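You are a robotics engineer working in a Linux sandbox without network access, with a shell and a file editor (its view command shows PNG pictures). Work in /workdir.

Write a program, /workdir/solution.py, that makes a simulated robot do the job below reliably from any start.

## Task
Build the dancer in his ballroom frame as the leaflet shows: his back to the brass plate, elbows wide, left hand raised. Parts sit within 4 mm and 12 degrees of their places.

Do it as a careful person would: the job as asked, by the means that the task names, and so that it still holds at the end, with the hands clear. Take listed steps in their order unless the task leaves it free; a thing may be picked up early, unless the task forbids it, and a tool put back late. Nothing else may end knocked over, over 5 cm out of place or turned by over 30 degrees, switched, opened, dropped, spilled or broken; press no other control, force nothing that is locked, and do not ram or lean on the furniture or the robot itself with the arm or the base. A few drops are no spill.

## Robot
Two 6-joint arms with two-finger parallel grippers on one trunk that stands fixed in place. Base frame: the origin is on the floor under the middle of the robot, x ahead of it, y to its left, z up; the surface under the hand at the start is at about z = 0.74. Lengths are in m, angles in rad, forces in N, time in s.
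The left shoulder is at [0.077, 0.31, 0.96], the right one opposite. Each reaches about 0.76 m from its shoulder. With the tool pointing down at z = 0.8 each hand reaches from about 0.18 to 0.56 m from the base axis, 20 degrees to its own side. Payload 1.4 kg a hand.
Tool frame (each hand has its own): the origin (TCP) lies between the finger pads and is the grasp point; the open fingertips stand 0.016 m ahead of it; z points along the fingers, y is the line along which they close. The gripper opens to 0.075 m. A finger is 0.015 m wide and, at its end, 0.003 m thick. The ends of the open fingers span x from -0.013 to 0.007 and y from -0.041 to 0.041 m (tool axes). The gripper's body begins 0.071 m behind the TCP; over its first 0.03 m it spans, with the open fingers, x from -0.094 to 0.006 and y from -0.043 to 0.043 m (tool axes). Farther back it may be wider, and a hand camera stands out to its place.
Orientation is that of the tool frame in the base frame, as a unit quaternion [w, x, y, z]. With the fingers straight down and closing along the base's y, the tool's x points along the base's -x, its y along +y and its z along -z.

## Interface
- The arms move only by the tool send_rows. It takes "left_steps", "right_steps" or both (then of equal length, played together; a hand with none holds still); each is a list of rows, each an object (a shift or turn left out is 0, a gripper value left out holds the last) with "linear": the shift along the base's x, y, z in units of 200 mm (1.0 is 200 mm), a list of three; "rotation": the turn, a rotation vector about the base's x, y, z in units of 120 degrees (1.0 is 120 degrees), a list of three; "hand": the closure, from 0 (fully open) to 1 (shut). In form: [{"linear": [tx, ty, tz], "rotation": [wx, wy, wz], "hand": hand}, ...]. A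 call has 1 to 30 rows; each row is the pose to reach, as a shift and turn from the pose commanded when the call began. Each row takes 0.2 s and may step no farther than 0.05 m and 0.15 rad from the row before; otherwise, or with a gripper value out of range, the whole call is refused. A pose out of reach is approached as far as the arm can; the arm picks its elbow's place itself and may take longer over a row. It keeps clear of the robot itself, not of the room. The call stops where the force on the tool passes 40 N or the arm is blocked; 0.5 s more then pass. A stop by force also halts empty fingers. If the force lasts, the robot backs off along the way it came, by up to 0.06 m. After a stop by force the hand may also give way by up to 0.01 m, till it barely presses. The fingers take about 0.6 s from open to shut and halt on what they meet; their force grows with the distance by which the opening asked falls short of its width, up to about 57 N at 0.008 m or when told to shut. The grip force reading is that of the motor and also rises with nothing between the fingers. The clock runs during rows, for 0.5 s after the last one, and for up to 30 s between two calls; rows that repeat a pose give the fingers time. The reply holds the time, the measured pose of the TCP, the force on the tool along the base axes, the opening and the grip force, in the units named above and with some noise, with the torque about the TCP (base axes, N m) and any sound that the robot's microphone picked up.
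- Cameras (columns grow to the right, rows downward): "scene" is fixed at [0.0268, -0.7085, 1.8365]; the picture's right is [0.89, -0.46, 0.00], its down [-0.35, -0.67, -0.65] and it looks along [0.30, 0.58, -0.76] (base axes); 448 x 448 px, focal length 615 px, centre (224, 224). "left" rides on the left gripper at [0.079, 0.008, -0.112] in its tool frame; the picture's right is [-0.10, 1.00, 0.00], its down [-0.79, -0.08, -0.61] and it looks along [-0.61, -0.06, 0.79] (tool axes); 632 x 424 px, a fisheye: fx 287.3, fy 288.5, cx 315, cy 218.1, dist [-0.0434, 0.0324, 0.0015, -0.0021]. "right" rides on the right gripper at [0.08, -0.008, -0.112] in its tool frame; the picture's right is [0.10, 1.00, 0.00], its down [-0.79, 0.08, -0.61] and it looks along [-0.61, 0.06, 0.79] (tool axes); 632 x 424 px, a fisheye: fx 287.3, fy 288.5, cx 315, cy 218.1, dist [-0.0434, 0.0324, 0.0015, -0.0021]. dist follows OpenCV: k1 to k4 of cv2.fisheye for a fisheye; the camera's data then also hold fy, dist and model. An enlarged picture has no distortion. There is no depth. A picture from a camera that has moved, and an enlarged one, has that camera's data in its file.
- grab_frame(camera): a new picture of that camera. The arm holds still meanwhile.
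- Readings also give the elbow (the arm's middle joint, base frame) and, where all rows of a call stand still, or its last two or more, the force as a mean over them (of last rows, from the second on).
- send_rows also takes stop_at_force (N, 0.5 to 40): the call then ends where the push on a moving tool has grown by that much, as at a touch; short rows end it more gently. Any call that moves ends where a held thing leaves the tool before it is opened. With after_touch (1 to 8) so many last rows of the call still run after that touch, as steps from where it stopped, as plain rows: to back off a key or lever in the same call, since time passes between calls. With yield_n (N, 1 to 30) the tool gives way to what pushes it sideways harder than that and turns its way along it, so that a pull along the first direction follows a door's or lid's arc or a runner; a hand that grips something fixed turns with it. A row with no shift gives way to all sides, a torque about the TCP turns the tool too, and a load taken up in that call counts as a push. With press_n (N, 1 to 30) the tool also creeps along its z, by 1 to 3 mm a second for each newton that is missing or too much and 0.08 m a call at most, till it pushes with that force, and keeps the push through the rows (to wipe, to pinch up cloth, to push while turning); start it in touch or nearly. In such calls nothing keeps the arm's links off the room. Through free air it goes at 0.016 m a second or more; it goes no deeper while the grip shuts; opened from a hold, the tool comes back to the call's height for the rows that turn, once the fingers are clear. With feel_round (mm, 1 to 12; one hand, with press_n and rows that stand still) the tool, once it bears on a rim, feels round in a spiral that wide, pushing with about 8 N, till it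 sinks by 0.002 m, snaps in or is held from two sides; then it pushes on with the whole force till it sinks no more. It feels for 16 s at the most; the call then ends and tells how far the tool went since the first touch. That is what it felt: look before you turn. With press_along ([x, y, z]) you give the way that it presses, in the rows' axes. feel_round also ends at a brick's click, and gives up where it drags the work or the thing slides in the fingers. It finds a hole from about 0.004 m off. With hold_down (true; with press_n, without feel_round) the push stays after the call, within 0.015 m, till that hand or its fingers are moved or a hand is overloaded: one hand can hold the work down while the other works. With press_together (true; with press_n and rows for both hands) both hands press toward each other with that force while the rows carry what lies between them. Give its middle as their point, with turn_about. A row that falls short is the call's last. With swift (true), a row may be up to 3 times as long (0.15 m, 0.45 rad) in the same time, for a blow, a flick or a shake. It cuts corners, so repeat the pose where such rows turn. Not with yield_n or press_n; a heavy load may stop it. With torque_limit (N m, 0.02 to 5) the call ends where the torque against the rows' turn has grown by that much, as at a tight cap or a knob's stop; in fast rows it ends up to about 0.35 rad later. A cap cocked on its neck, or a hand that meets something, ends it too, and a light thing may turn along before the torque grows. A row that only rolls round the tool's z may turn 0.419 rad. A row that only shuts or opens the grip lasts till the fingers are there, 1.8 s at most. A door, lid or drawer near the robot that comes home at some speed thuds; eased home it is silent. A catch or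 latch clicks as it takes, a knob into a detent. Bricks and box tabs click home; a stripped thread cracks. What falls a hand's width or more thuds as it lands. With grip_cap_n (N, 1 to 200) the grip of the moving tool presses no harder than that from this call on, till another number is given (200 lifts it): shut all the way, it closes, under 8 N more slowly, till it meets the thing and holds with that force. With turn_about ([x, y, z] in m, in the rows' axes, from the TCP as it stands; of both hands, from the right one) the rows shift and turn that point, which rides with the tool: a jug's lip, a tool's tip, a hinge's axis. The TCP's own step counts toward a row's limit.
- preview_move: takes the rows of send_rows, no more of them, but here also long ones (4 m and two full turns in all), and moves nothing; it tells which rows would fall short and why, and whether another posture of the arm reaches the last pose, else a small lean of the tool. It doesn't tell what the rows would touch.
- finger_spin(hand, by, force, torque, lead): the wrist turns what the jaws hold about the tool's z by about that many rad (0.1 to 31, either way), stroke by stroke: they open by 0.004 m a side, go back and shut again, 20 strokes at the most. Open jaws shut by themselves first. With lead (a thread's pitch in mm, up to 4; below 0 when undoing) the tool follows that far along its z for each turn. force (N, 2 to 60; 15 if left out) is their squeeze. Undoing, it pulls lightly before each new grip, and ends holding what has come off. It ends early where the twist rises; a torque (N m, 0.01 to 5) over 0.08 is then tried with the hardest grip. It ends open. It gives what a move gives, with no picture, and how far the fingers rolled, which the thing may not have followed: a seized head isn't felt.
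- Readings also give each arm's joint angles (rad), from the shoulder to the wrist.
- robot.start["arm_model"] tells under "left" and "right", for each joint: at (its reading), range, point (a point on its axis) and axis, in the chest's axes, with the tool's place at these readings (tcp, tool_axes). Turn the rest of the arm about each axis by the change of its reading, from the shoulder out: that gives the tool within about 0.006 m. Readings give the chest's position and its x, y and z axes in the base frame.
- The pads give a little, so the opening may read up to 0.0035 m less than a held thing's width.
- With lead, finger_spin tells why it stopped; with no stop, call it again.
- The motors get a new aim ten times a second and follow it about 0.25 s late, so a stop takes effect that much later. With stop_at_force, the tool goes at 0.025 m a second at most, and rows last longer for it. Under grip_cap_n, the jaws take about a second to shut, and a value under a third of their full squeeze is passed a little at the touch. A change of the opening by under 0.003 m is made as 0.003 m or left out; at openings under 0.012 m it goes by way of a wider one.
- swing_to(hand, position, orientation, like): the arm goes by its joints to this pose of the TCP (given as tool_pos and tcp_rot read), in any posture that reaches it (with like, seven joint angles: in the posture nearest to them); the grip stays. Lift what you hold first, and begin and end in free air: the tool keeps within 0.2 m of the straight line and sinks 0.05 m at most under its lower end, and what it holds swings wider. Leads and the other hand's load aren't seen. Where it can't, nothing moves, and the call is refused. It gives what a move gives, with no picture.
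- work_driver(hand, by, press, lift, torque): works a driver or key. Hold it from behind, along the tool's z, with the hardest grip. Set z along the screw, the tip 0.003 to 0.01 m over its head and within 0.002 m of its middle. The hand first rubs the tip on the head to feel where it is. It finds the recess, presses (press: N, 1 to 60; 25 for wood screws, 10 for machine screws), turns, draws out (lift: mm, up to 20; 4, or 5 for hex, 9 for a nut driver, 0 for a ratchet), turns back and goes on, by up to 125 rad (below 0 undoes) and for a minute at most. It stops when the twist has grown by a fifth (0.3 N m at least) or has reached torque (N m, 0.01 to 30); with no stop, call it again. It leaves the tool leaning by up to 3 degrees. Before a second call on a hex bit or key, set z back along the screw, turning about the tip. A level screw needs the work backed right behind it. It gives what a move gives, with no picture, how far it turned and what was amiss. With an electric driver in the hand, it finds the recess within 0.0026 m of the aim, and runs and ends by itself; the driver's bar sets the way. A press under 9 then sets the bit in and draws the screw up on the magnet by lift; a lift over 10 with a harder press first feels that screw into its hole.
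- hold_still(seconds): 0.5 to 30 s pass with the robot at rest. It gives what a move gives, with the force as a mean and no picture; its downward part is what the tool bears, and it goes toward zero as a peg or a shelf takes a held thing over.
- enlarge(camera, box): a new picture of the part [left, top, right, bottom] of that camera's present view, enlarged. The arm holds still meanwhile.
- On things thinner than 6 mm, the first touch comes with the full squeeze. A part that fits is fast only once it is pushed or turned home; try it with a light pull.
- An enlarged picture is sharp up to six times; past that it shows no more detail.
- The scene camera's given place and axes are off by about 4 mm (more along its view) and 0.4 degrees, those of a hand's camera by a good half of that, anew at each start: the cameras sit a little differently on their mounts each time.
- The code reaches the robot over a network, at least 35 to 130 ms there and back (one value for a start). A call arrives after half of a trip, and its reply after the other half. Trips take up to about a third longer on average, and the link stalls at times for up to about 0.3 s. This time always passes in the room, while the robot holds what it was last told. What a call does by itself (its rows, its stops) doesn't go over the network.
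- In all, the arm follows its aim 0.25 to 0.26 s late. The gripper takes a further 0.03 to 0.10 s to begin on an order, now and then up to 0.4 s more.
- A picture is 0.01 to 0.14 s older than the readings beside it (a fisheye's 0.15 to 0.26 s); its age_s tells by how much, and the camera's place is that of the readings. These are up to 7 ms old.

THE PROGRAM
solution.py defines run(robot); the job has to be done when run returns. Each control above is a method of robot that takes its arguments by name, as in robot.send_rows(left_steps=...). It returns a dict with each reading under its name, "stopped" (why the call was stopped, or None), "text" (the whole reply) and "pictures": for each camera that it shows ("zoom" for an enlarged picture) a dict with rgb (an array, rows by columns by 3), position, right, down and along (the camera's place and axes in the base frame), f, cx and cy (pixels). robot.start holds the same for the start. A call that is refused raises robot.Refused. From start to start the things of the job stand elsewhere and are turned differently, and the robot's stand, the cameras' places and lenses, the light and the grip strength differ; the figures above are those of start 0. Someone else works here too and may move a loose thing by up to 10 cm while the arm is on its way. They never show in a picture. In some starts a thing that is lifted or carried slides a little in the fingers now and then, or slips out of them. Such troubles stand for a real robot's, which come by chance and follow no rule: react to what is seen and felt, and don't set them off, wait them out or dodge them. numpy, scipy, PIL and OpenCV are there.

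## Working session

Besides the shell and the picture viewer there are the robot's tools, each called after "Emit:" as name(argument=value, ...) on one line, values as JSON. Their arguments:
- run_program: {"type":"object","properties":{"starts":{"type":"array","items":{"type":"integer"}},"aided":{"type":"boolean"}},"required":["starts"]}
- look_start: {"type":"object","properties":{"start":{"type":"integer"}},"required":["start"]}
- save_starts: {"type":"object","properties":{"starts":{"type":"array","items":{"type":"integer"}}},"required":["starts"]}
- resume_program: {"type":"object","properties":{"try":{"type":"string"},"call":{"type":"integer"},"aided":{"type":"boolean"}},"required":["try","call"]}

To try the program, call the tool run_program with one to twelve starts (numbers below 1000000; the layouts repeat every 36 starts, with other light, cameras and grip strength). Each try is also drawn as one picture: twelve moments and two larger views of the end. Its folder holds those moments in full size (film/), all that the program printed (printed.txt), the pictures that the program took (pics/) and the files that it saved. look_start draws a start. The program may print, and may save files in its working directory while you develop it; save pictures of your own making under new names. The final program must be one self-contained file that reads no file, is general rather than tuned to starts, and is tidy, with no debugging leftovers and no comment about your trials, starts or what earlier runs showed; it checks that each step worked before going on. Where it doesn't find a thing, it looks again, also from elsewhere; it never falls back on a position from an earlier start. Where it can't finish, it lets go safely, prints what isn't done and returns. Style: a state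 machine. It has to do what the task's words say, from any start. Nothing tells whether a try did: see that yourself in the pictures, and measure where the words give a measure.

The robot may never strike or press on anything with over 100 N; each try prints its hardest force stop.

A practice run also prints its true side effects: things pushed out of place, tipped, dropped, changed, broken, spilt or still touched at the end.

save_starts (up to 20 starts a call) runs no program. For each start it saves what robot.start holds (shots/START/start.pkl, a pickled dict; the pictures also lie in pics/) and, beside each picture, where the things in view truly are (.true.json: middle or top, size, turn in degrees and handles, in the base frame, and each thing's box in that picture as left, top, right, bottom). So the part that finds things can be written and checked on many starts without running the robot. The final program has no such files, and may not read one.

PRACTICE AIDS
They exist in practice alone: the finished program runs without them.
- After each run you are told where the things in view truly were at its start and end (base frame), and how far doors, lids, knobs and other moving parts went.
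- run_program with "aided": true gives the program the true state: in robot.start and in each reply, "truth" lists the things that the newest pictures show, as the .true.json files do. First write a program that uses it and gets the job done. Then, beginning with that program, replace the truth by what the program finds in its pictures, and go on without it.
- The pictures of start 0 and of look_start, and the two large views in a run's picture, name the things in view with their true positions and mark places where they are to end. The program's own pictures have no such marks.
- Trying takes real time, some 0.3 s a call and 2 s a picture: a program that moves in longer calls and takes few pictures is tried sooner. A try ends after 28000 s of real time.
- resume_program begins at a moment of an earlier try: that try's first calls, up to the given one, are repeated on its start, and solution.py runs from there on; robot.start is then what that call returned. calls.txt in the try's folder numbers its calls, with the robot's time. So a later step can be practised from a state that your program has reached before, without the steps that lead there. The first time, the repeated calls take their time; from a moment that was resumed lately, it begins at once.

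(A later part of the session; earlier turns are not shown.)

View /tmp/a.png

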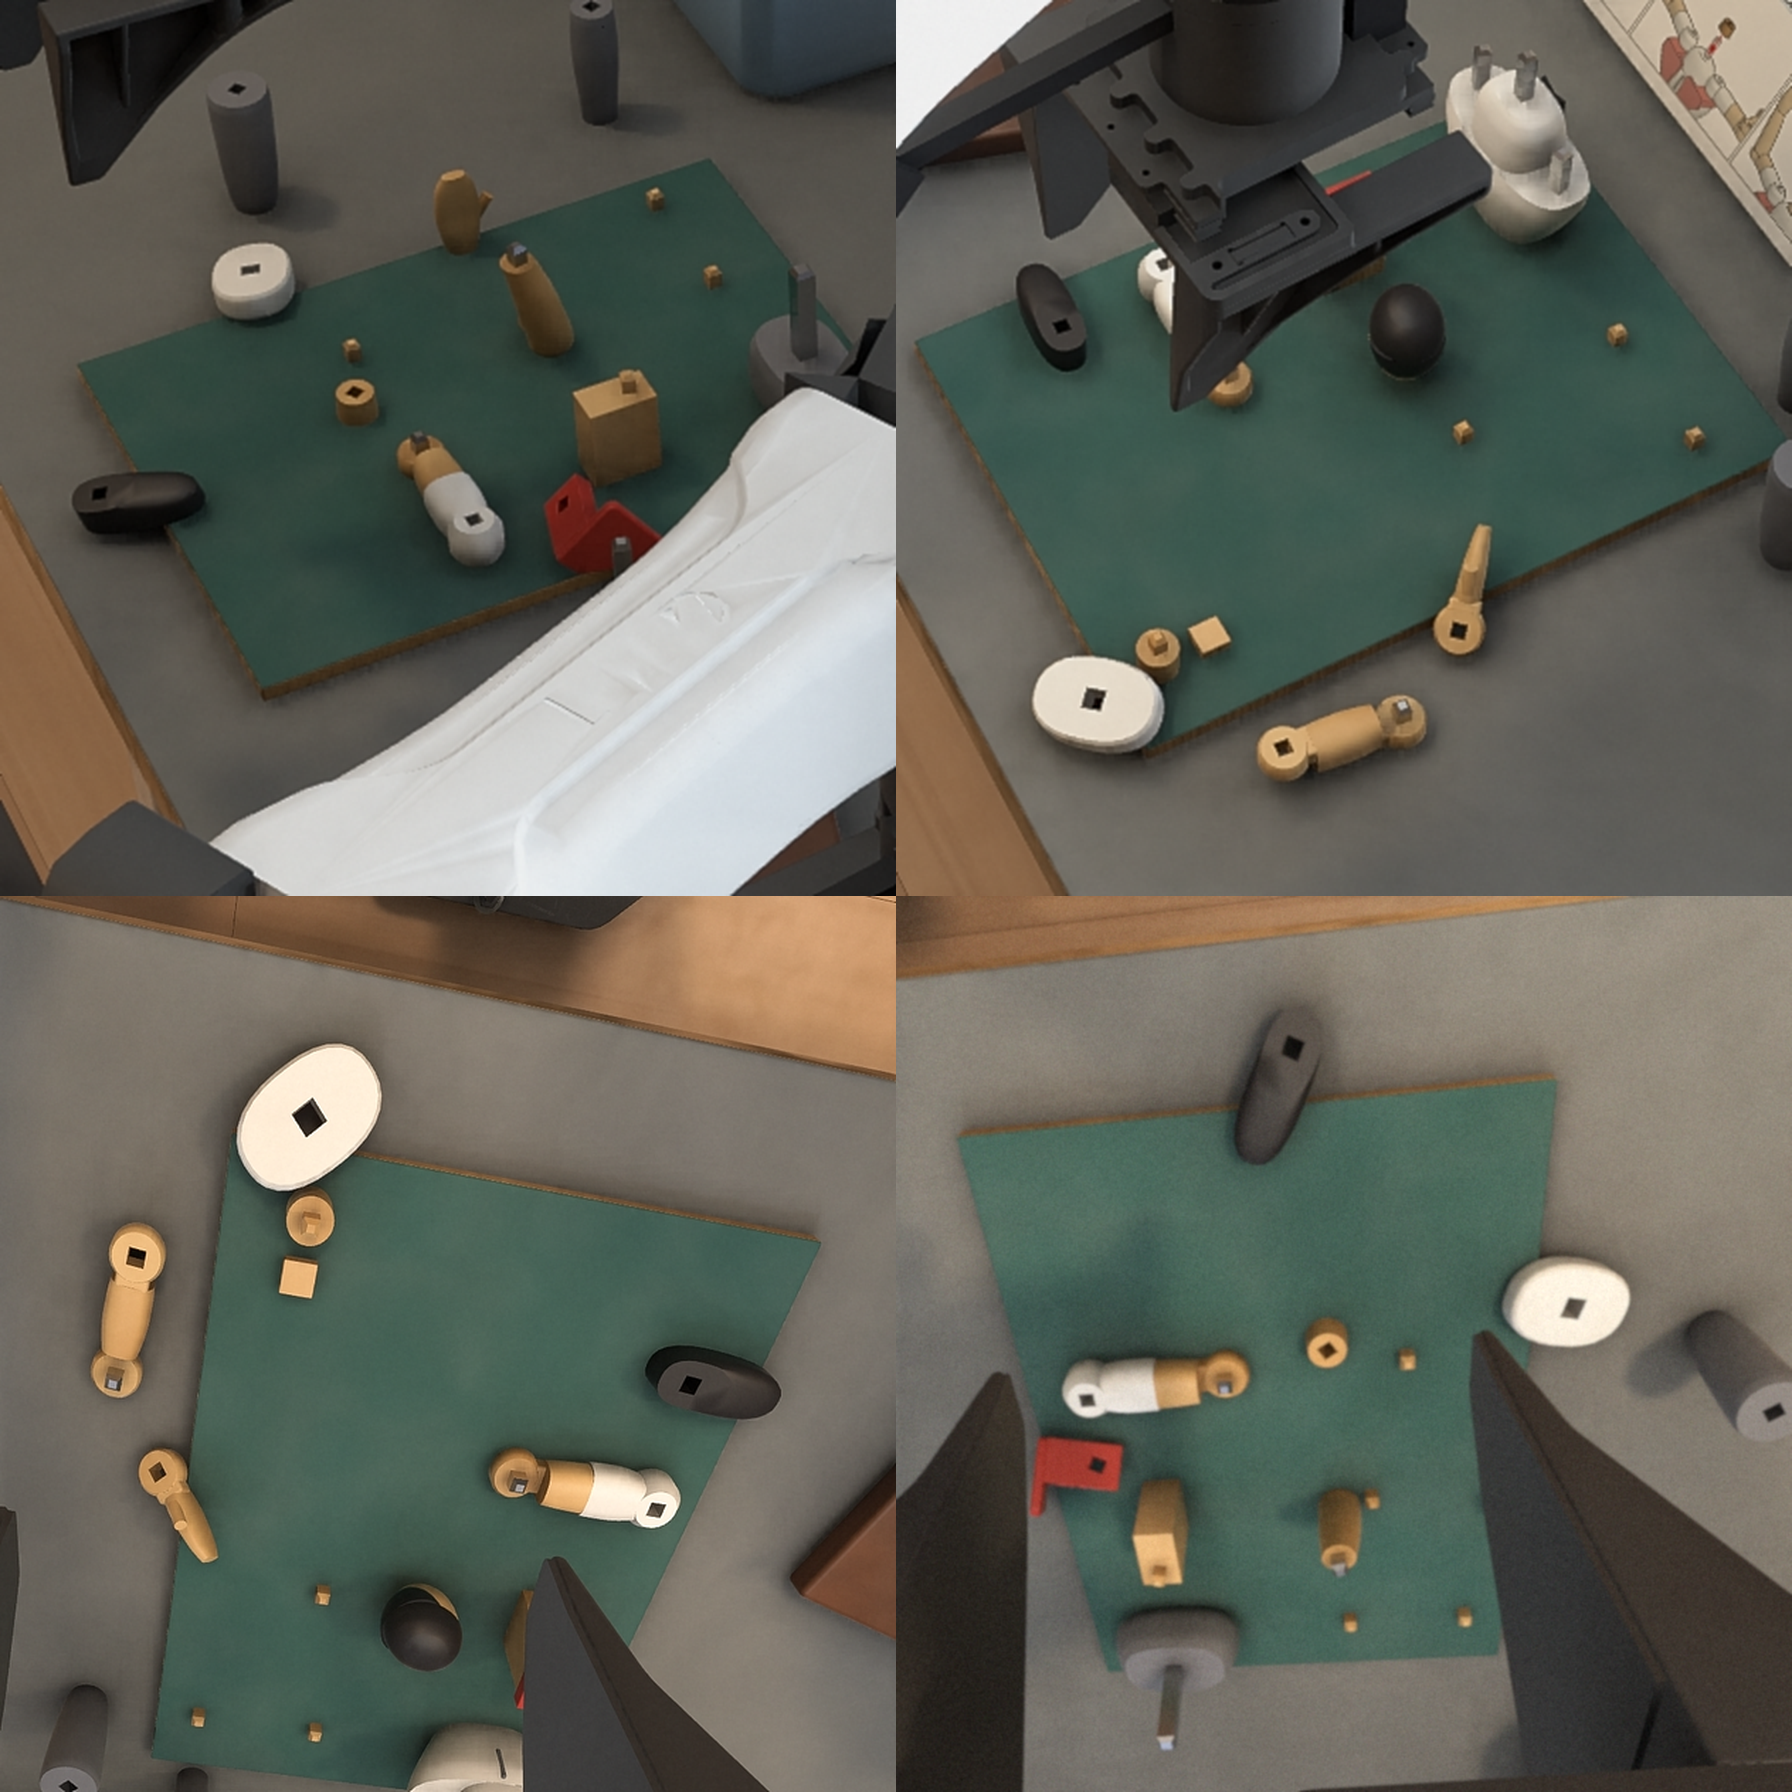

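View /tmp/b.png

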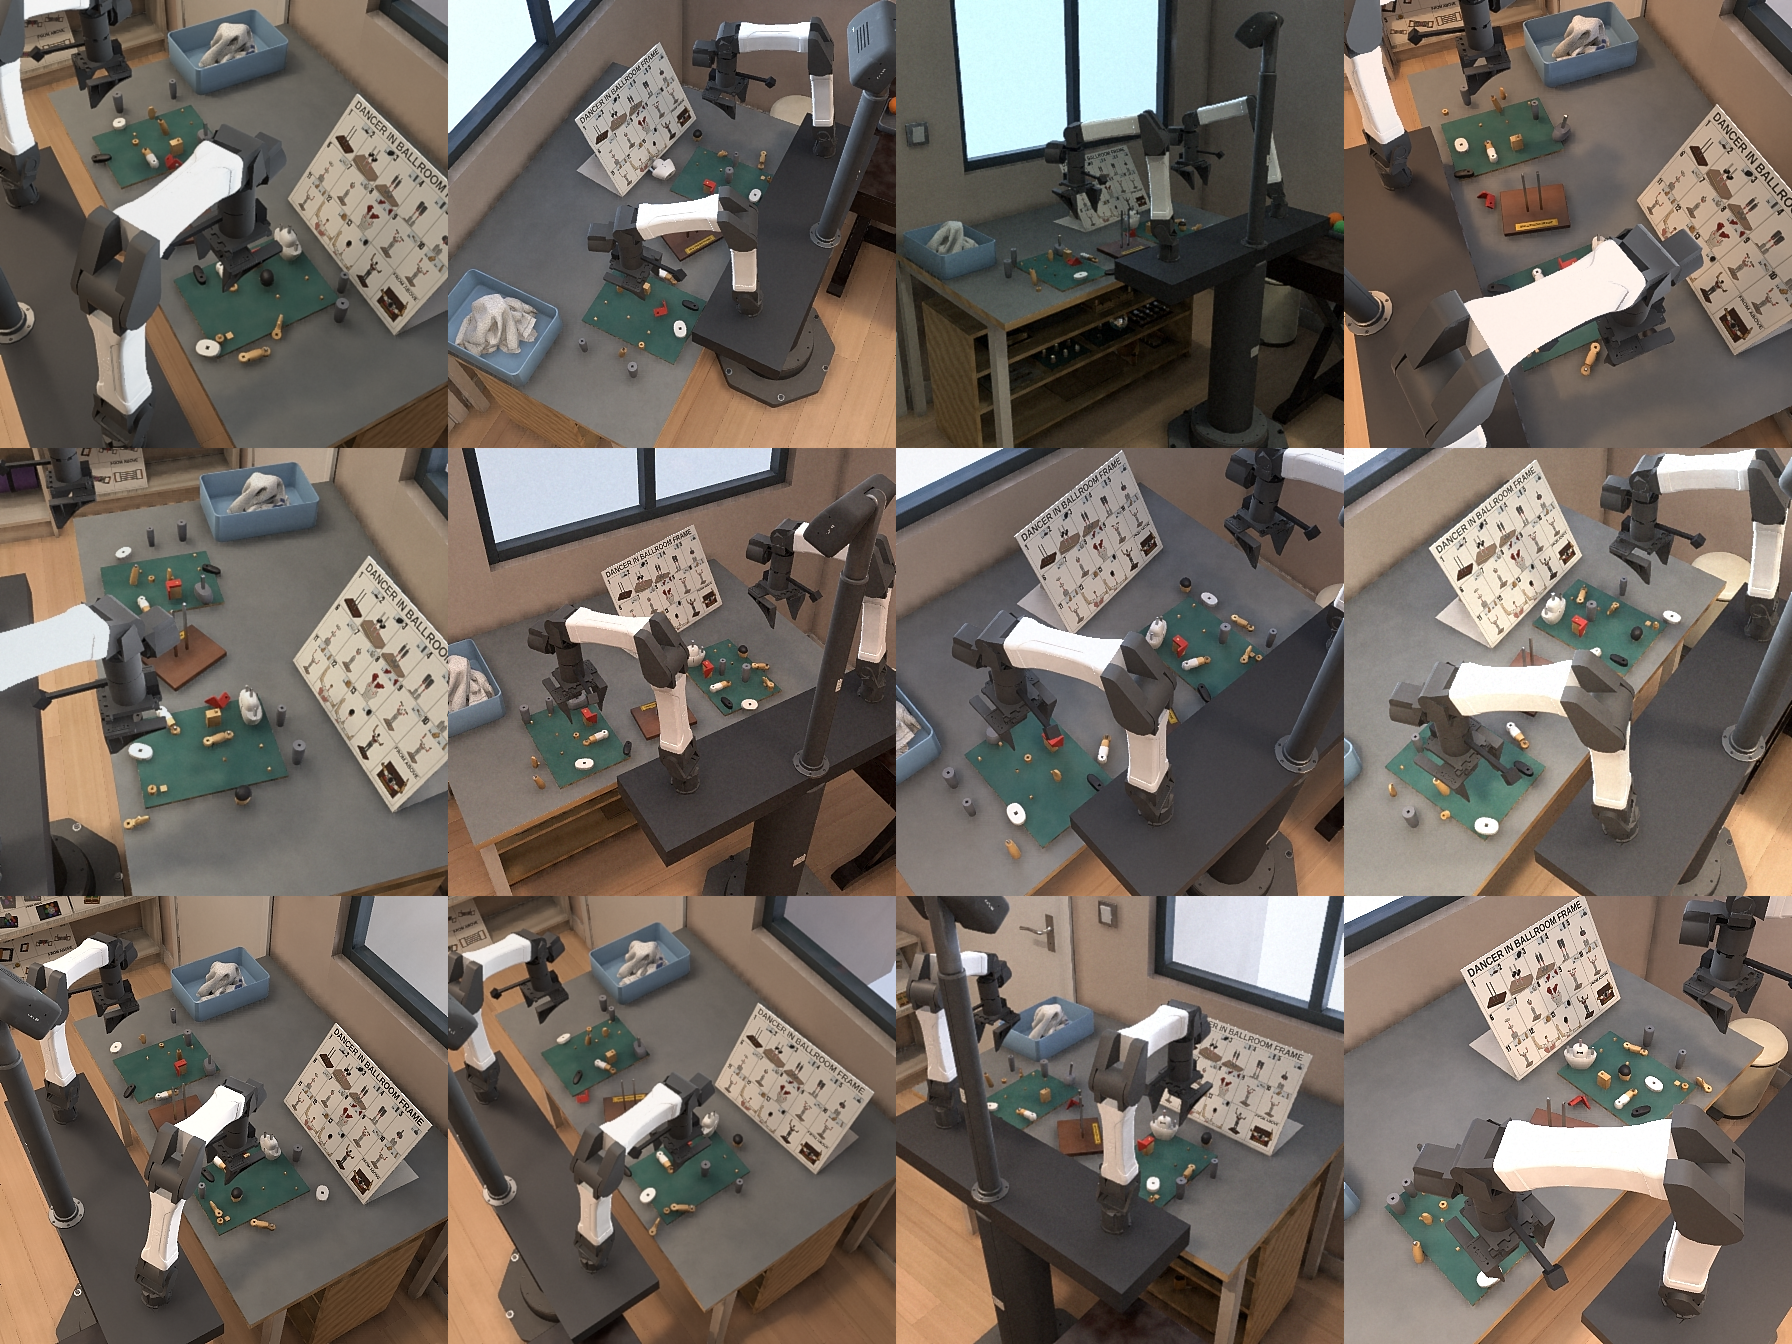

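```bash
cd /workdir; mkdir -p dev; cat > dev/tab.py <<'EOF'
import json,glob,collections,sys,pickle
T=collections.defaultdict(list)
for s in range(36):
    seen={}
    for c in ('scene','left','right'):
        try: d=json.load(open(f'shots/{s}/pics/000_{c}.true.json'))
        except Exception: continue
        for t in d['things']:
            seen[(t['name'],tuple(t['centre']))]=t
    for t in seen.values():
        T[t['name']].append((s,t))
for n,l in T.items():
    print('==',n,l[0][1]['size'])
    for s,t in l:
        print('  ',s,t['centre'],t.get('yaw'),t.get('tilt'),t.get('foot_top_z'), {k:v for k,v in t.items() if k not in('name','centre','size','yaw','tilt','foot_top_z','box')} or '')
EOF
python3 dev/tab.py
```

```text
== figure plinth [0.16, 0.125, 0.164]
   0 [0.384, 0.175, 0.822] -106.0 0 [0.74, 0.904] 
   1 [0.325, 0.101, 0.822] -121.0 0 [0.74, 0.904] 
   2 [0.409, 0.163, 0.822] -91.0 0 [0.74, 0.904] 
   3 [0.338, 0.177, 0.822] -12.0 0 [0.74, 0.904] 
   4 [0.487, 0.175, 0.822] -151.0 0 [0.74, 0.904] 
   5 [0.37, 0.184, 0.822] 84.0 0 [0.74, 0.904] 
   6 [0.276, 0.115, 0.822] -20.0 0 [0.74, 0.904] 
   7 [0.464, 0.082, 0.822] -81.0 0 [0.74, 0.904] 
   8 [0.37, 0.218, 0.822] -5.0 0 [0.74, 0.904] 
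   9 [0.401, 0.078, 0.822] 153.0 0 [0.74, 0.904] 
   10 [0.338, 0.073, 0.822] 48.0 0 [0.74, 0.904] 
   11 [0.477, 0.169, 0.822] -156.0 0 [0.74, 0.904] 
   12 [0.415, 0.2, 0.822] 119.0 0 [0.74, 0.904] 
   13 [0.413, 0.138, 0.822] 2.0 0 [0.74, 0.904] 
   14 [0.471, 0.132, 0.822] 2.0 0 [0.74, 0.904] 
   15 [0.392, 0.163, 0.822] 32.0 0 [0.74, 0.904] 
   16 [0.452, 0.183, 0.822] -90.0 0 [0.74, 0.904] 
   17 [0.351, 0.141, 0.822] 50.0 0 [0.74, 0.904] 
== toy shoe [0.021, 0.051, 0.014]
   0 [0.278, 0.451, 0.753] -116.0 16 [0.739, 0.768] 
   0 [0.339, 0.007, 0.755] -5.0 0 [0.748, 0.762] 
   1 [0.221, 0.32, 0.755] -90.0 0 [0.748, 0.762] 
   1 [0.208, -0.049, 0.755] -91.0 0 [0.748, 0.762] 
   2 [0.278, 0.34, 0.752] -20.0 26 [0.738, 0.767] 
   2 [0.322, 0.012, 0.755] 178.0 0 [0.748, 0.762] 
   3 [0.204, 0.344, 0.755] 73.0 0 [0.748, 0.762] 
   3 [0.197, 0.005, 0.755] -115.0 0 [0.748, 0.762] 
   4 [0.62, 0.455, 0.755] -124.0 0 [0.748, 0.762] 
   4 [0.351, 0.014, 0.755] 157.0 0 [0.748, 0.762] 
   5 [0.312, 0.332, 0.754] 52.0 27 [0.738, 0.771] 
   5 [0.321, -0.005, 0.755] -90.0 0 [0.748, 0.762] 
   6 [0.221, 0.32, 0.755] -90.0 0 [0.748, 0.762] 
   6 [0.226, -0.029, 0.755] 71.0 0 [0.748, 0.762] 
   7 [0.323, 0.273, 0.755] -90.0 0 [0.748, 0.762] 
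   7 [0.321, -0.105, 0.755] -90.0 0 [0.748, 0.762] 
   8 [0.279, 0.389, 0.754] 113.0 16 [0.739, 0.768] 
   8 [0.346, -0.008, 0.755] -168.0 0 [0.748, 0.762] 
   9 [0.334, 0.284, 0.755] 127.0 0 [0.748, 0.762] 
   9 [0.279, -0.08, 0.752] -172.0 37 [0.739, 0.766] 
   10 [0.226, 0.316, 0.753] -100.0 14 [0.74, 0.766] 
   10 [0.276, -0.087, 0.755] -173.0 0 [0.748, 0.762] 
   11 [0.371, 0.37, 0.755] -90.0 0 [0.748, 0.762] 
   11 [0.387, -0.023, 0.755] 159.0 0 [0.748, 0.762] 
   12 [0.581, 0.521, 0.752] -179.0 37 [0.74, 0.764] 
   12 [0.298, -0.032, 0.755] -47.0 0 [0.748, 0.762] 
   13 [0.378, 0.286, 0.755] -96.0 0 [0.748, 0.762] 
   13 [0.38, -0.063, 0.755] 65.0 0 [0.748, 0.762] 
   14 [0.371, 0.32, 0.755] -90.0 0 [0.748, 0.762] 
   14 [0.384, -0.017, 0.753] 166.0 14 [0.74, 0.767] 
   15 [0.231, 0.379, 0.754] -60.0 19 [0.739, 0.77] 
   15 [0.44, 0.033, 0.751] 91.0 32 [0.74, 0.763] 
   16 [0.326, 0.422, 0.753] -58.0 15 [0.739, 0.767] 
   16 [0.404, -0.035, 0.755] 1.0 0 [0.748, 0.762] 
   17 [0.244, 0.323, 0.747] 89.0 0 [0.74, 0.754] 
   17 [0.211, 0.033, 0.753] 16.0 14 [0.739, 0.767] 
== pelvis block [0.062, 0.037, 0.074]
   0 [0.54, 0.38, 0.785] -90.0 0 [0.748, 0.822] 
   1 [0.422, 0.29, 0.785] 79.0 0 [0.748, 0.822] 
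   2 [0.53, 0.365, 0.785] 162.0 0 [0.748, 0.822] 
   3 [0.492, 0.381, 0.782] -143.0 15 [0.737, 0.827] 
   4 [0.576, 0.362, 0.785] 105.0 0 [0.748, 0.822] 
   5 [0.54, 0.38, 0.785] -90.0 0 [0.748, 0.822] 
   6 [0.467, 0.408, 0.785] 114.0 0 [0.748, 0.822] 
   7 [0.538, 0.271, 0.785] 53.0 0 [0.748, 0.822] 
   8 [0.544, 0.352, 0.785] -105.0 0 [0.748, 0.822] 
   9 [0.552, 0.262, 0.785] -103.0 0 [0.748, 0.822] 
   10 [0.54, 0.299, 0.782] 36.0 16 [0.737, 0.828] 
   11 [0.638, 0.416, 0.782] -54.0 21 [0.736, 0.829] 
   12 [0.563, 0.364, 0.785] 7.0 0 [0.748, 0.822] 
   13 [0.586, 0.344, 0.785] 15.0 0 [0.748, 0.822] 
   14 [0.606, 0.301, 0.785] -128.0 0 [0.748, 0.822] 
   15 [0.479, 0.394, 0.785] 60.0 0 [0.748, 0.822] 
   16 [0.623, 0.367, 0.785] -54.0 0 [0.748, 0.822] 
   17 [0.425, 0.314, 0.78] -5.0 19 [0.738, 0.822] 
== chest block [0.081, 0.041, 0.094]
   0 [0.54, -0.025, 0.795] -90.0 0 [0.748, 0.842] 
   1 [0.528, -0.086, 0.764] -107.0 81 [0.736, 0.791] 
   2 [0.558, -0.025, 0.795] 99.0 0 [0.748, 0.842] 
   3 [0.44, -0.01, 0.795] -88.0 0 [0.748, 0.842] 
   4 [0.59, -0.025, 0.795] -90.0 0 [0.748, 0.842] 
   5 [0.529, -0.013, 0.795] -112.0 0 [0.748, 0.842] 
   6 [0.422, -0.055, 0.795] -67.0 0 [0.748, 0.842] 
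   7 [0.54, -0.125, 0.795] -90.0 0 [0.748, 0.842] 
   8 [0.54, -0.025, 0.795] -90.0 0 [0.748, 0.842] 
   9 [0.556, -0.106, 0.795] 21.0 0 [0.748, 0.842] 
   10 [0.497, -0.115, 0.795] 110.0 0 [0.748, 0.842] 
   11 [0.599, -0.035, 0.795] 38.0 0 [0.748, 0.842] 
   12 [0.535, -0.025, 0.795] -90.0 0 [0.748, 0.842] 
   13 [0.59, -0.075, 0.795] -90.0 0 [0.748, 0.842] 
   14 [0.59, -0.075, 0.795] -90.0 0 [0.748, 0.842] 
   15 [0.598, -0.048, 0.761] -97.0 85 [0.737, 0.786] 
   16 [0.644, -0.017, 0.792] 166.0 14 [0.735, 0.848] 
   17 [0.555, -0.008, 0.757] 95.0 102 [0.727, 0.786] 
== waist ring [0.049, 0.033, 0.011]
   0 [0.368, 0.556, 0.751] 71.0 14 [0.739, 0.763] 
   0 [0.277, -0.161, 0.751] -46.0 17 [0.738, 0.765] 
   1 [0.214, 0.399, 0.753] 127.0 0 [0.748, 0.759] 
   1 [0.205, -0.118, 0.753] -91.0 0 [0.748, 0.759] 
   2 [0.32, 0.44, 0.753] -90.0 0 [0.748, 0.759] 
   2 [0.269, -0.147, 0.75] -48.0 13 [0.738, 0.762] 
   3 [0.222, 0.439, 0.753] -90.0 0 [0.748, 0.759] 
   3 [0.223, -0.069, 0.753] -88.0 0 [0.748, 0.759] 
   4 [0.405, 0.588, 0.745] 40.0 0 [0.74, 0.751] 
   4 [0.347, -0.061, 0.753] -33.0 0 [0.748, 0.759] 
   5 [0.32, 0.458, 0.753] -118.0 0 [0.748, 0.759] 
   5 [0.28, -0.058, 0.752] -111.0 23 [0.737, 0.766] 
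   6 [0.278, 0.492, 0.753] -8.0 0 [0.748, 0.759] 
   6 [0.432, -0.266, 0.745] -179.0 0 [0.74, 0.751] 
   7 [0.3, 0.423, 0.753] 26.0 0 [0.748, 0.759] 
   7 [0.29, -0.315, 0.745] -178.0 0 [0.74, 0.751] 
   8 [0.318, 0.592, 0.745] 43.0 0 [0.74, 0.751] 
   8 [0.597, -0.21, 0.745] 51.0 0 [0.74, 0.751] 
   9 [0.376, 0.45, 0.752] 16.0 24 [0.737, 0.766] 
   9 [0.289, -0.186, 0.753] -167.0 0 [0.748, 0.759] 
   10 [0.268, 0.389, 0.753] -53.0 0 [0.748, 0.759] 
   10 [0.307, -0.221, 0.753] 32.0 0 [0.748, 0.759] 
   11 [0.351, 0.487, 0.753] 77.0 0 [0.748, 0.759] 
   11 [0.417, -0.11, 0.753] 175.0 0 [0.748, 0.759] 
   12 [0.385, 0.471, 0.753] 38.0 0 [0.748, 0.759] 
   12 [0.325, -0.214, 0.745] -135.0 0 [0.74, 0.751] 
   13 [0.36, 0.436, 0.753] -30.0 0 [0.748, 0.759] 
   13 [0.317, -0.1, 0.745] 98.0 0 [0.74, 0.751] 
   14 [0.384, 0.385, 0.753] 142.0 0 [0.748, 0.759] 
   14 [0.431, -0.27, 0.745] 160.0 0 [0.74, 0.751] 
   15 [0.265, 0.592, 0.745] -19.0 0 [0.74, 0.751] 
   15 [0.545, -0.13, 0.745] 107.0 0 [0.74, 0.751] 
   16 [0.429, 0.593, 0.745] -149.0 0 [0.74, 0.751] 
   16 [0.5, -0.178, 0.753] 61.0 0 [0.748, 0.759] 
   17 [0.266, 0.522, 0.753] 83.0 0 [0.748, 0.759] 
   17 [0.363, -0.182, 0.753] -69.0 0 [0.748, 0.759] 
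== left scapula [0.034, 0.036, 0.038]
   0 [0.44, 0.348, 0.754] -11.0 45 [0.727, 0.781] 
   1 [0.296, 0.364, 0.754] -44.0 45 [0.727, 0.781] 
   2 [0.423, 0.383, 0.754] -93.0 45 [0.727, 0.781] 
   3 [0.23, 0.246, 0.746] 163.0 45 [0.719, 0.773] 
   4 [0.506, 0.376, 0.775] -90.0 0 [0.756, 0.794] 
   5 [0.456, 0.378, 0.775] -90.0 0 [0.756, 0.794] 
   6 [0.357, 0.328, 0.775] -90.0 0 [0.756, 0.794] 
   7 [0.459, 0.282, 0.775] -90.0 0 [0.756, 0.794] 
   8 [0.457, 0.378, 0.775] -90.0 0 [0.756, 0.794] 
   9 [0.313, 0.22, 0.746] 68.0 45 [0.719, 0.773] 
   10 [0.443, 0.191, 0.746] -169.0 45 [0.719, 0.773] 
   11 [0.467, 0.281, 0.746] -171.0 45 [0.719, 0.773] 
   12 [0.457, 0.378, 0.775] -90.0 0 [0.756, 0.794] 
   13 [0.527, 0.271, 0.745] -114.0 44 [0.718, 0.771] 
   14 [0.458, 0.337, 0.754] 143.0 45 [0.727, 0.781] 
   15 [0.257, 0.295, 0.746] 114.0 45 [0.719, 0.773] 
   16 [0.483, 0.326, 0.746] 52.0 45 [0.719, 0.773] 
   17 [0.341, 0.316, 0.745] -109.0 44 [0.718, 0.771] 
== right scapula [0.034, 0.036, 0.038]
   0 [0.457, -0.018, 0.775] -90.0 0 [0.756, 0.794] 
   1 [0.343, -0.064, 0.775] -91.0 0 [0.756, 0.794] 
   2 [0.504, 0.037, 0.759] 65.0 180 [0.74, 0.778] 
   3 [0.357, -0.006, 0.775] -88.0 0 [0.756, 0.794] 
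   4 [0.53, 0.033, 0.753] -51.0 46 [0.726, 0.781] 
   5 [0.457, -0.017, 0.775] -90.0 0 [0.756, 0.794] 
   6 [0.357, -0.068, 0.775] -90.0 0 [0.756, 0.794] 
   7 [0.457, -0.118, 0.775] -90.0 0 [0.756, 0.794] 
   8 [0.459, 0.024, 0.754] -97.0 45 [0.727, 0.781] 
   9 [0.457, -0.118, 0.775] -90.0 0 [0.756, 0.794] 
   10 [0.407, -0.118, 0.775] -90.0 0 [0.756, 0.794] 
   11 [0.509, 0.064, 0.746] -14.0 45 [0.719, 0.773] 
   12 [0.433, -0.004, 0.766] -144.0 90 [0.748, 0.784] 
   13 [0.518, -0.006, 0.745] -66.0 44 [0.718, 0.771] 
   14 [0.536, -0.004, 0.758] 124.0 90 [0.74, 0.776] 
   15 [0.407, -0.018, 0.775] -90.0 0 [0.756, 0.794] 
   16 [0.4, 0.022, 0.754] -66.0 45 [0.727, 0.781] 
   17 [0.357, -0.018, 0.775] -90.0 0 [0.756, 0.794] 
== upper arm [0.076, 0.022, 0.018]
   0 [0.388, 0.392, 0.757] 90.0 0 [0.748, 0.766] 
   0 [0.388, -0.027, 0.757] -90.0 0 [0.748, 0.766] 
   1 [0.328, 0.264, 0.749] 176.0 0 [0.74, 0.758] 
   1 [0.274, -0.072, 0.757] -91.0 0 [0.748, 0.766] 
   2 [0.428, 0.314, 0.749] -167.0 0 [0.74, 0.758] 
   2 [0.388, -0.027, 0.757] -90.0 0 [0.748, 0.766] 
   3 [0.29, 0.391, 0.757] 90.0 0 [0.748, 0.766] 
   3 [0.288, -0.019, 0.757] -88.0 0 [0.748, 0.766] 
   4 [0.427, 0.35, 0.757] -80.0 0 [0.748, 0.766] 
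   4 [0.416, 0.0, 0.757] -70.0 0 [0.748, 0.766] 
   5 [0.388, 0.393, 0.757] 90.0 0 [0.748, 0.766] 
   5 [0.388, -0.027, 0.757] -90.0 0 [0.748, 0.766] 
   6 [0.274, 0.248, 0.749] -52.0 0 [0.74, 0.758] 
   6 [0.301, -0.08, 0.757] -111.0 0 [0.748, 0.766] 
   7 [0.389, 0.213, 0.749] 164.0 0 [0.74, 0.758] 
   7 [0.393, -0.068, 0.755] 51.0 12 [0.739, 0.772] 
   8 [0.377, 0.322, 0.749] -4.0 0 [0.74, 0.758] 
   8 [0.395, 0.005, 0.757] -73.0 0 [0.748, 0.766] 
   9 [0.426, 0.269, 0.757] -63.0 0 [0.748, 0.766] 
   9 [0.388, -0.127, 0.757] -90.0 0 [0.748, 0.766] 
   10 [0.311, 0.271, 0.757] 93.0 0 [0.748, 0.766] 
   10 [0.344, -0.108, 0.757] -105.0 0 [0.748, 0.766] 
   11 [0.438, 0.393, 0.757] 90.0 0 [0.748, 0.766] 
   11 [0.438, -0.027, 0.757] -90.0 0 [0.748, 0.766] 
   12 [0.388, 0.392, 0.757] 90.0 0 [0.748, 0.766] 
   12 [0.383, -0.027, 0.757] -90.0 0 [0.748, 0.766] 
   13 [0.449, 0.343, 0.757] 90.0 0 [0.748, 0.766] 
   13 [0.438, -0.077, 0.757] -90.0 0 [0.748, 0.766] 
   14 [0.412, 0.241, 0.749] 159.0 0 [0.74, 0.758] 
   14 [0.43, -0.086, 0.757] 160.0 0 [0.748, 0.766] 
   15 [0.412, 0.299, 0.749] -17.0 0 [0.74, 0.758] 
   15 [0.338, -0.027, 0.757] -90.0 0 [0.748, 0.766] 
   16 [0.409, 0.349, 0.757] 148.0 0 [0.748, 0.766] 
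   16 [0.438, -0.027, 0.757] -91.0 0 [0.748, 0.766] 
   17 [0.288, 0.392, 0.757] 90.0 0 [0.748, 0.766] 
   17 [0.288, -0.027, 0.757] -90.0 0 [0.748, 0.766] 
== raised forearm [0.028, 0.019, 0.059]
   0 [0.459, 0.464, 0.777] -169.0 0 [0.748, 0.807] 
   1 [0.32, 0.532, 0.769] 171.0 0 [0.74, 0.799] 
   2 [0.397, 0.574, 0.769] 14.0 0 [0.74, 0.799] 
   3 [0.351, 0.534, 0.777] 176.0 0 [0.748, 0.807] 
   4 [0.418, 0.459, 0.777] 9.0 0 [0.748, 0.807] 
   5 [0.317, 0.587, 0.769] 103.0 0 [0.74, 0.799] 
   6 [0.216, 0.544, 0.769] 7.0 0 [0.74, 0.799] 
   7 [0.428, 0.417, 0.777] 28.0 0 [0.748, 0.807] 
   8 [0.479, 0.438, 0.777] -119.0 0 [0.748, 0.807] 
   9 [0.434, 0.384, 0.777] -77.0 0 [0.748, 0.807] 
   10 [0.355, 0.494, 0.769] 167.0 0 [0.74, 0.799] 
   11 [0.483, 0.555, 0.769] -57.0 0 [0.74, 0.799] 
   12 [0.465, 0.589, 0.769] 48.0 0 [0.74, 0.799] 
   13 [0.449, 0.544, 0.769] 144.0 0 [0.74, 0.799] 
   14 [0.449, 0.542, 0.769] -13.0 0 [0.74, 0.799] 
   15 [0.427, 0.552, 0.769] -94.0 0 [0.74, 0.799] 
   16 [0.543, 0.582, 0.769] 74.0 0 [0.74, 0.799] 
   17 [0.176, 0.601, 0.749] 20.0 80 [0.728, 0.771] 
== level forearm [0.067, 0.019, 0.018]
   0 [0.352, -0.214, 0.749] -6.0 0 [0.74, 0.758] 
   1 [0.241, -0.269, 0.749] 104.0 0 [0.74, 0.758] 
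   2 [0.474, -0.213, 0.749] -107.0 0 [0.74, 0.758] 
   3 [0.326, -0.208, 0.749] -136.0 0 [0.74, 0.758] 
   4 [0.508, -0.071, 0.757] 12.0 0 [0.748, 0.766] 
   5 [0.398, -0.186, 0.757] -97.0 15 [0.739, 0.774] 
   6 [0.313, -0.268, 0.749] -166.0 0 [0.74, 0.758] 
   7 [0.522, -0.229, 0.757] -68.0 0 [0.748, 0.766] 
   8 [0.402, -0.216, 0.749] -39.0 0 [0.74, 0.758] 
   9 [0.347, -0.274, 0.757] -35.0 0 [0.748, 0.766] 
   10 [0.396, -0.269, 0.757] -173.0 0 [0.748, 0.766] 
   11 [0.524, -0.169, 0.757] -157.0 0 [0.748, 0.766] 
   12 [0.599, -0.151, 0.75] 117.0 90 [0.74, 0.759] 
   13 [0.449, -0.226, 0.757] -89.0 0 [0.748, 0.766] 
   14 [0.544, -0.194, 0.757] -99.0 0 [0.748, 0.766] 
   15 [0.27, -0.069, 0.757] -139.0 0 [0.748, 0.766] 
   16 [0.317, -0.092, 0.75] 86.0 62 [0.734, 0.765] 
   17 [0.345, -0.102, 0.757] 1.0 0 [0.748, 0.766] 
== raised hand [0.014, 0.026, 0.037]
   0 [0.459, 0.541, 0.766] 88.0 0 [0.748, 0.785] 
   1 [0.422, 0.363, 0.766] -17.0 0 [0.748, 0.785] 
   2 [0.505, 0.43, 0.766] 167.0 0 [0.748, 0.785] 
   3 [0.383, 0.582, 0.758] 29.0 0 [0.74, 0.777] 
   4 [0.508, 0.442, 0.766] 17.0 0 [0.748, 0.785] 
   5 [0.388, 0.57, 0.758] -60.0 0 [0.74, 0.777] 
   6 [0.289, 0.375, 0.766] 106.0 0 [0.748, 0.785] 
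   7 [0.517, 0.48, 0.758] 44.0 0 [0.74, 0.777] 
   8 [0.409, 0.579, 0.758] -129.0 0 [0.74, 0.777] 
   9 [0.5, 0.383, 0.766] 75.0 0 [0.748, 0.785] 
   10 [0.457, 0.451, 0.758] -51.0 0 [0.74, 0.777] 
   11 [0.53, 0.501, 0.766] 132.0 0 [0.748, 0.785] 
   12 [0.376, 0.543, 0.766] -54.0 0 [0.748, 0.785] 
   13 [0.357, 0.487, 0.766] -84.0 0 [0.748, 0.785] 
   14 [0.472, 0.421, 0.766] -97.0 0 [0.748, 0.785] 
   15 [0.292, 0.475, 0.766] 49.0 0 [0.748, 0.785] 
   16 [0.369, 0.578, 0.758] 20.0 0 [0.74, 0.777] 
   17 [0.255, 0.582, 0.758] -70.0 0 [0.74, 0.777] 
== level hand [0.05, 0.019, 0.024]
   0 [0.422, -0.187, 0.758] 45.0 38 [0.733, 0.784] 
   1 [0.369, -0.231, 0.758] 74.0 38 [0.734, 0.783] 
   2 [0.373, -0.209, 0.751] -99.0 15 [0.733, 0.769] 
   3 [0.177, -0.121, 0.747] -97.0 90 [0.733, 0.761] 
   4 [0.314, -0.211, 0.751] 0.0 15 [0.733, 0.769] 
   5 [0.32, -0.155, 0.766] 0.0 1 [0.753, 0.778] 
   6 [0.231, -0.188, 0.762] -70.0 24 [0.74, 0.784] 
   7 [0.429, -0.24, 0.759] 94.0 15 [0.741, 0.777] 
   8 [0.312, -0.117, 0.759] 97.0 15 [0.741, 0.777] 
   9 [0.254, -0.274, 0.751] 29.0 15 [0.733, 0.769] 
   10 [0.223, -0.267, 0.752] 144.0 2 [0.739, 0.765] 
   11 [0.327, -0.198, 0.751] -7.0 15 [0.733, 0.769] 
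   12 [0.302, -0.099, 0.759] 165.0 15 [0.741, 0.777] 
   13 [0.345, -0.249, 0.751] -13.0 15 [0.733, 0.769] 
   14 [0.5, -0.26, 0.751] -32.0 15 [0.733, 0.769] 
   15 [0.284, -0.138, 0.761] -156.0 46 [0.74, 0.782] 
   16 [0.38, -0.125, 0.759] -73.0 15 [0.741, 0.777] 
   17 [0.186, -0.217, 0.751] -167.0 15 [0.733, 0.769] 
== neck ring [0.017, 0.017, 0.011]
   0 [0.377, 0.463, 0.753] -58.0 0 [0.748, 0.759] 
   1 [0.287, 0.488, 0.753] -32.0 0 [0.748, 0.759] 
   2 [0.344, 0.593, 0.745] -69.0 0 [0.74, 0.751] 
   3 [0.21, 0.586, 0.745] -58.0 0 [0.74, 0.751] 
   4 [0.46, 0.456, 0.753] -85.0 0 [0.748, 0.759] 
   5 [0.426, 0.435, 0.753] -10.0 0 [0.748, 0.759] 
   6 [0.367, 0.394, 0.753] -48.0 0 [0.748, 0.759] 
   7 [0.388, 0.455, 0.75] 104.0 43 [0.739, 0.76] 
   8 [0.453, 0.522, 0.753] 18.0 0 [0.748, 0.759] 
   9 [0.464, 0.435, 0.753] 23.0 0 [0.748, 0.759] 
   10 [0.403, 0.477, 0.745] -21.0 0 [0.74, 0.751] 
   11 [0.534, 0.457, 0.753] -122.0 0 [0.748, 0.759] 
   12 [0.465, 0.539, 0.753] 64.0 0 [0.748, 0.759] 
   13 [0.481, 0.479, 0.753] -137.0 0 [0.748, 0.759] 
   14 [0.554, 0.529, 0.745] -133.0 0 [0.74, 0.751] 
   15 [0.38, 0.45, 0.753] -102.0 0 [0.748, 0.759] 
   16 [0.565, 0.446, 0.753] 73.0 0 [0.748, 0.759] 
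   17 [0.349, 0.532, 0.753] -19.0 0 [0.748, 0.759] 
```

```bash
cd /workdir; cat > dev/kin0.py <<'EOF'
import pickle,numpy as np,json,cv2
from scipy.spatial.transform import Rotation as R
np.set_printoptions(precision=4,suppress=True)
for s in (0,1,5):
  d=pickle.load(open(f'shots/{s}/start.pkl','rb'))
  for h in ('left','right'):
    m=d['arm_model'][h]
    at=np.array(m['at']);P=np.array(m['point']);A=np.array(m['axis']);tcp=np.array(m['tcp']);T=np.array(m['tool_axes']).T
    q=np.array([0,0,0,np.pi/2,0,np.pi/2,0])
    Rm=np.eye(3);t=np.zeros(3)
    print(s,h,d['chest position'])
    for j in range(7):
        if j==2: continue
        print('  ',j,Rm@P[j]+t,Rm@A[j])
        r=R.from_rotvec(A[j]/np.linalg.norm(A[j])*(q[j]-at[j])).as_matrix()
        t=t+Rm@(P[j]-r@P[j]);Rm=Rm@r
    print('   tcp',Rm@tcp+t,(Rm@T).T.ravel())
# camera error from the truth boxes
for s in range(18):
  d=pickle.load(open(f'shots/{s}/start.pkl','rb'))
  out=[]
  for c in ('left','right'):
    p=d['pictures'][c];tr=json.load(open(f'shots/{s}/pics/000_{c}.true.json'))['things']
    Rc=np.array([p['right'],p['down'],p['along']])
    a=[];b=[]
    for t in tr:
        if 'box' not in t or 'plinth' in t['name']: continue
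        bx=t['box'];u=np.array([[[(bx[0]+bx[2])/2,(bx[1]+bx[3])/2]]],float)
        n=cv2.fisheye.undistortPoints(u,np.array([[p['f'],0,p['cx']],[0,p['fy'],p['cy']],[0,0,1]]),p['dist'])[0,0]
        v=Rc.T@np.array([n[0],n[1],1]);a.append(v/np.linalg.norm(v));w=np.array(t['centre'])-p['position'];b.append(w/np.linalg.norm(w))
    r,e=R.align_vectors(b,a)
    out.append((np.degrees(r.as_rotvec()).round(1),round(float(np.degrees(e/len(a)**.5)),2),p['f'],p['cx'],p['cy']))
  print(s,out, d['pictures']['scene']['position'],d['pictures']['scene']['f'])
EOF
python3 dev/kin0.py; which gcc cc g++ clang tcc
```

```text
0 left [-0.0, 0.0, 0.9602]
   0 [ 0.06    0.3    -0.0409] [ 0.  0. -1.]
   1 [0.08   0.2999 0.    ] [-0.  1.  0.]
   3 [0.08  0.3   0.264] [-0.  1.  0.]
   4 [0.325 0.3   0.324] [-0.  1. -0.]
   5 [0.3991 0.3    0.3636] [0.0001 0.     1.    ]
   6 [0.4343 0.3    0.3241] [-1.      0.0001  0.0001]
   tcp [0.5653 0.2999 0.28  ] [-0.0002 -0.     -1.      0.      1.     -0.      1.     -0.0001 -0.0001]
0 right [-0.0, 0.0, 0.9602]
   0 [ 0.06   -0.3    -0.0409] [0. 0. 1.]
   1 [ 0.08 -0.3  -0.  ] [0.0001 1.0001 0.    ]
   3 [ 0.0801 -0.3     0.264 ] [0.0001 1.0001 0.    ]
   4 [ 0.325 -0.3    0.324] [0.0001 1.0001 0.    ]
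   5 [ 0.399  -0.3001  0.3635] [ 0. -0. -1.]
   6 [ 0.4343 -0.3     0.324 ] [ 1.     -0.0002  0.    ]
   tcp [ 0.5653 -0.3     0.2801] [ 0.      0.0001 -1.      0.0002  1.      0.0001  1.     -0.0002  0.    ]
1 left [-0.0, 0.0, 0.9599]
   0 [ 0.06    0.3    -0.0409] [ 0.  0. -1.]
   1 [0.08 0.3  0.  ] [0. 1. 0.]
   3 [0.08   0.2999 0.264 ] [ 0.  1. -0.]
   4 [0.3251 0.2999 0.324 ] [ 0.  1. -0.]
   5 [0.3991 0.3    0.3634] [ 0.0001 -0.      1.    ]
   6 [0.4344 0.3    0.3239] [-1.      0.      0.0001]
   tcp [0.5654 0.3    0.2799] [-0.0001 -0.     -1.      0.      1.     -0.      1.     -0.     -0.0001]
1 right [-0.0, 0.0, 0.9599]
   0 [ 0.06   -0.3    -0.0409] [0. 0. 1.]
   1 [ 0.08   -0.2999  0.    ] [0. 1. 0.]
   3 [ 0.08  -0.3    0.264] [ 0.  1. -0.]
   4 [ 0.325 -0.3    0.324] [0. 1. 0.]
   5 [ 0.3991 -0.3     0.3635] [-0.  0. -1.]
   6 [ 0.4343 -0.3     0.324 ] [ 1.     -0.0001  0.    ]
   tcp [ 0.5653 -0.3001  0.28  ] [ 0.      0.0001 -1.      0.0001  1.      0.      1.     -0.0001  0.    ]
5 left [-0.0001, -0.0, 0.96]
   0 [ 0.06    0.3    -0.0409] [ 0.  0. -1.]
   1 [0.08 0.3  0.  ] [0. 1. 0.]
   3 [0.08   0.2999 0.264 ] [ 0.  1. -0.]
   4 [0.325  0.3    0.3239] [ 0.  1. -0.]
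   5 [0.399  0.3001 0.3635] [ 0. -0.  1.]
   6 [0.4343 0.3    0.3239] [-1.      0.0001  0.    ]
   tcp [0.5652 0.3    0.2799] [-0.0001 -0.     -1.      0.0001  1.     -0.0001  1.     -0.0001 -0.    ]
5 right [-0.0001, -0.0, 0.96]
   0 [ 0.06   -0.3    -0.0409] [0. 0. 1.]
   1 [ 0.08 -0.3  -0.  ] [-0.  1.  0.]
   3 [ 0.08  -0.3    0.264] [-0.  1.  0.]
   4 [ 0.325  -0.2999  0.324 ] [-0.  1.  0.]
   5 [ 0.399  -0.3     0.3636] [ 0.0001  0.     -1.    ]
   6 [ 0.4343 -0.3     0.324 ] [1.     0.     0.0001]
   tcp [ 0.5653 -0.2999  0.2801] [ 0.0001  0.0001 -1.     -0.      1.      0.      1.      0.      0.0001]
0 [(array([-2.3, -0. , -0.6]), 0.33, 287.3, 315.0, 218.1), (array([-0.8, -0.6,  4. ]), 0.55, 287.3, 315.0, 218.1)] [ 0.0268 -0.7085  1.8365] 615.4
1 [(array([-0.5, -0.2,  0.9]), 0.72, 287.3, 315.0, 218.1), (array([-1.5,  1.4,  1. ]), 0.43, 287.3, 315.0, 218.1)] [-0.1009  1.0438  2.3204] 615.4
2 [(array([-2.2, -1.3,  0.8]), 0.36, 287.3, 315.0, 218.1), (array([-2. ,  0.6,  0.9]), 0.67, 287.3, 315.0, 218.1)] [-1.1236  1.6039  1.6   ] 615.4
3 [(array([-0.7, -0.1, -3.4]), 0.51, 287.3, 315.0, 218.1), (array([ 0. , -0.5,  1.3]), 0.54, 287.3, 315.0, 218.1)] [ 0.2024 -0.4181  1.6742] 448.6
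4 [(array([-1.2, -1.2, -1.2]), 0.37, 287.3, 315.0, 218.1), (array([-1.4, -0.7,  0.5]), 0.42, 287.3, 315.0, 218.1)] [ 0.3425 -0.7753  1.8294] 615.4
5 [(array([-2.5,  0.2,  1. ]), 0.31, 287.3, 315.0, 218.1), (array([1.4, 0.1, 2.6]), 0.56, 287.3, 315.0, 218.1)] [-0.7181  0.7921  2.0483] 615.4
6 [(array([ 2.5, -0.6, -0.4]), 0.58, 287.3, 315.0, 218.1), (array([ 1.6,  1. , -5.3]), 0.48, 287.3, 315.0, 218.1)] [-0.2492  0.6755  1.9774] 613.1
7 [(array([ 1.1, -0.9, -0.7]), 1.07, 287.3, 315.0, 218.1), (array([-2.1,  1. ,  0.7]), 0.76, 287.3, 315.0, 218.1)] [-0.1376  0.7337  1.9536] 609.9
8 [(array([-0.4, -0.1, -2.8]), 0.54, 287.3, 315.0, 218.1), (array([-3. ,  1.9,  3.6]), 0.81, 287.3, 315.0, 218.1)] [-0.0765 -0.8653  2.1977] 615.4
9 [(array([ 0.7, -2. , -1.8]), 1.05, 287.3, 315.0, 218.1), (array([-1.6, -1.1,  1.3]), 0.4, 287.3, 315.0, 218.1)] [-0.086  -0.8555  2.3028] 615.4
10 [(array([ 0.5, -2.4,  4.1]), 0.74, 287.3, 315.0, 218.1), (array([ 0.3, -1.8, -1. ]), 0.41, 287.3, 315.0, 218.1)] [-0.6677 -0.9248  1.8594] 615.4
11 [(array([ 1.8,  0.1, -3.9]), 0.47, 287.3, 315.0, 218.1), (array([-3.2,  1.2, -0.3]), 0.3, 287.3, 315.0, 218.1)] [0.0474 0.5791 1.6611] 470.2
12 [(array([-1. ,  0.3,  2. ]), 0.52, 287.3, 315.0, 218.1), (array([ 1.5, -2.3,  0.3]), 0.64, 287.3, 315.0, 218.1)] [ 0.1007 -0.579   1.394 ] 572.6
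13 [(array([-0.4, -2.5, -0.3]), 0.66, 287.3, 315.0, 218.1), (array([-1. , -1.4,  1.4]), 0.44, 287.3, 315.0, 218.1)] [0.3196 0.8528 1.5456] 459.6
14 [(array([ 2. , -0.6,  2.6]), 0.37, 287.3, 315.0, 218.1), (array([-1. , -0.1, -1.7]), 1.15, 287.3, 315.0, 218.1)] [ 0.0363 -0.6499  1.8619] 573.4
15 [(array([-2.3, -1.2, -0.3]), 0.8, 287.3, 315.0, 218.1), (array([-1.3,  0. , -1.8]), 0.48, 287.3, 315.0, 218.1)] [ 0.0987 -0.63    1.9396] 615.4
16 [(array([-2.7, -1.5,  0.5]), 0.62, 287.3, 315.0, 218.1), (array([-0.1,  1.5, -3.1]), 0.36, 287.3, 315.0, 218.1)] [-0.1732  1.0346  2.3293] 615.4
17 [(array([-0.9,  0.4, -3.6]), 0.96, 287.3, 315.0, 218.1), (array([-0.3, -3.4, -0. ]), 0.94, 287.3, 315.0, 218.1)] [0.0632 0.4088 1.8058] 395.2which: no gcc in (/usr/local/sbin:/usr/local/bin:/usr/sbin:/usr/bin:/sbin:/bin)
which: no cc in (/usr/local/sbin:/usr/local/bin:/usr/sbin:/usr/bin:/sbin:/bin)
which: no g++ in (/usr/local/sbin:/usr/local/bin:/usr/sbin:/usr/bin:/sbin:/bin)
which: no clang in (/usr/local/sbin:/usr/local/bin:/usr/sbin:/usr/bin:/sbin:/bin)
which: no tcc in (/usr/local/sbin:/usr/local/bin:/usr/sbin:/usr/bin:/sbin:/bin)
```

```bash
cd /workdir; cat > solution.py <<'EOF'
import numpy as np, time, os, sys
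from scipy.spatial.transform import Rotation as R
def run(robot):
    print(os.getcwd(), os.cpu_count(), os.path.exists('/workdir/dev/kin0.py'))
    t=time.time()
    r=robot.send_rows(left_steps=[{'linear':[0.1,0,0]}])
    print(r['text'], list(r.keys()), list(r['pictures'].keys()), time.time()-t)
    def rep(tag,r,t):
        print(tag,r['clock'],r['left_tool_pos'],r['left_tcp_rot'],r['left_ft_force'],r['left_joint angles'],r['stopped'],round(time.time()-t,2))
    for ax in range(3):
        for sgn in (1,-1):
            for i in range(8):
                v=[0,0,0];v[ax]=sgn*0.001/0.2
                t=time.time();r=robot.send_rows(left_steps=[{'linear':v}]);rep((ax,sgn),r,t)
    t=time.time();r=robot.hold_still(seconds=2);rep('hold',r,t);print(r['text'])
    t=time.time();r=robot.send_rows(left_steps=[{'linear':[0.01*i,0,0]} for i in range(1,31)]);rep('long',r,t)
    t=time.time();r=robot.grab_frame(camera='left');print(r['text'],list(r.keys()),time.time()-t)
    t=time.time();r=robot.enlarge(camera='left',box=[250,150,380,280]);print(r['text'],list(r.keys()),time.time()-t)
    t=time.time();r=robot.preview_move(left_steps=[{'linear':[0,0,1.0]}]);print(r['text'],list(r.keys()),time.time()-t)
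    t=time.time();r=robot.swing_to(hand='left',position=[0.35,0.3,1.1],orientation=[0,0.707,0,0.707]);print(r['text'],list(r.keys()),time.time()-t)
EOF
```

```text
(no output)
```

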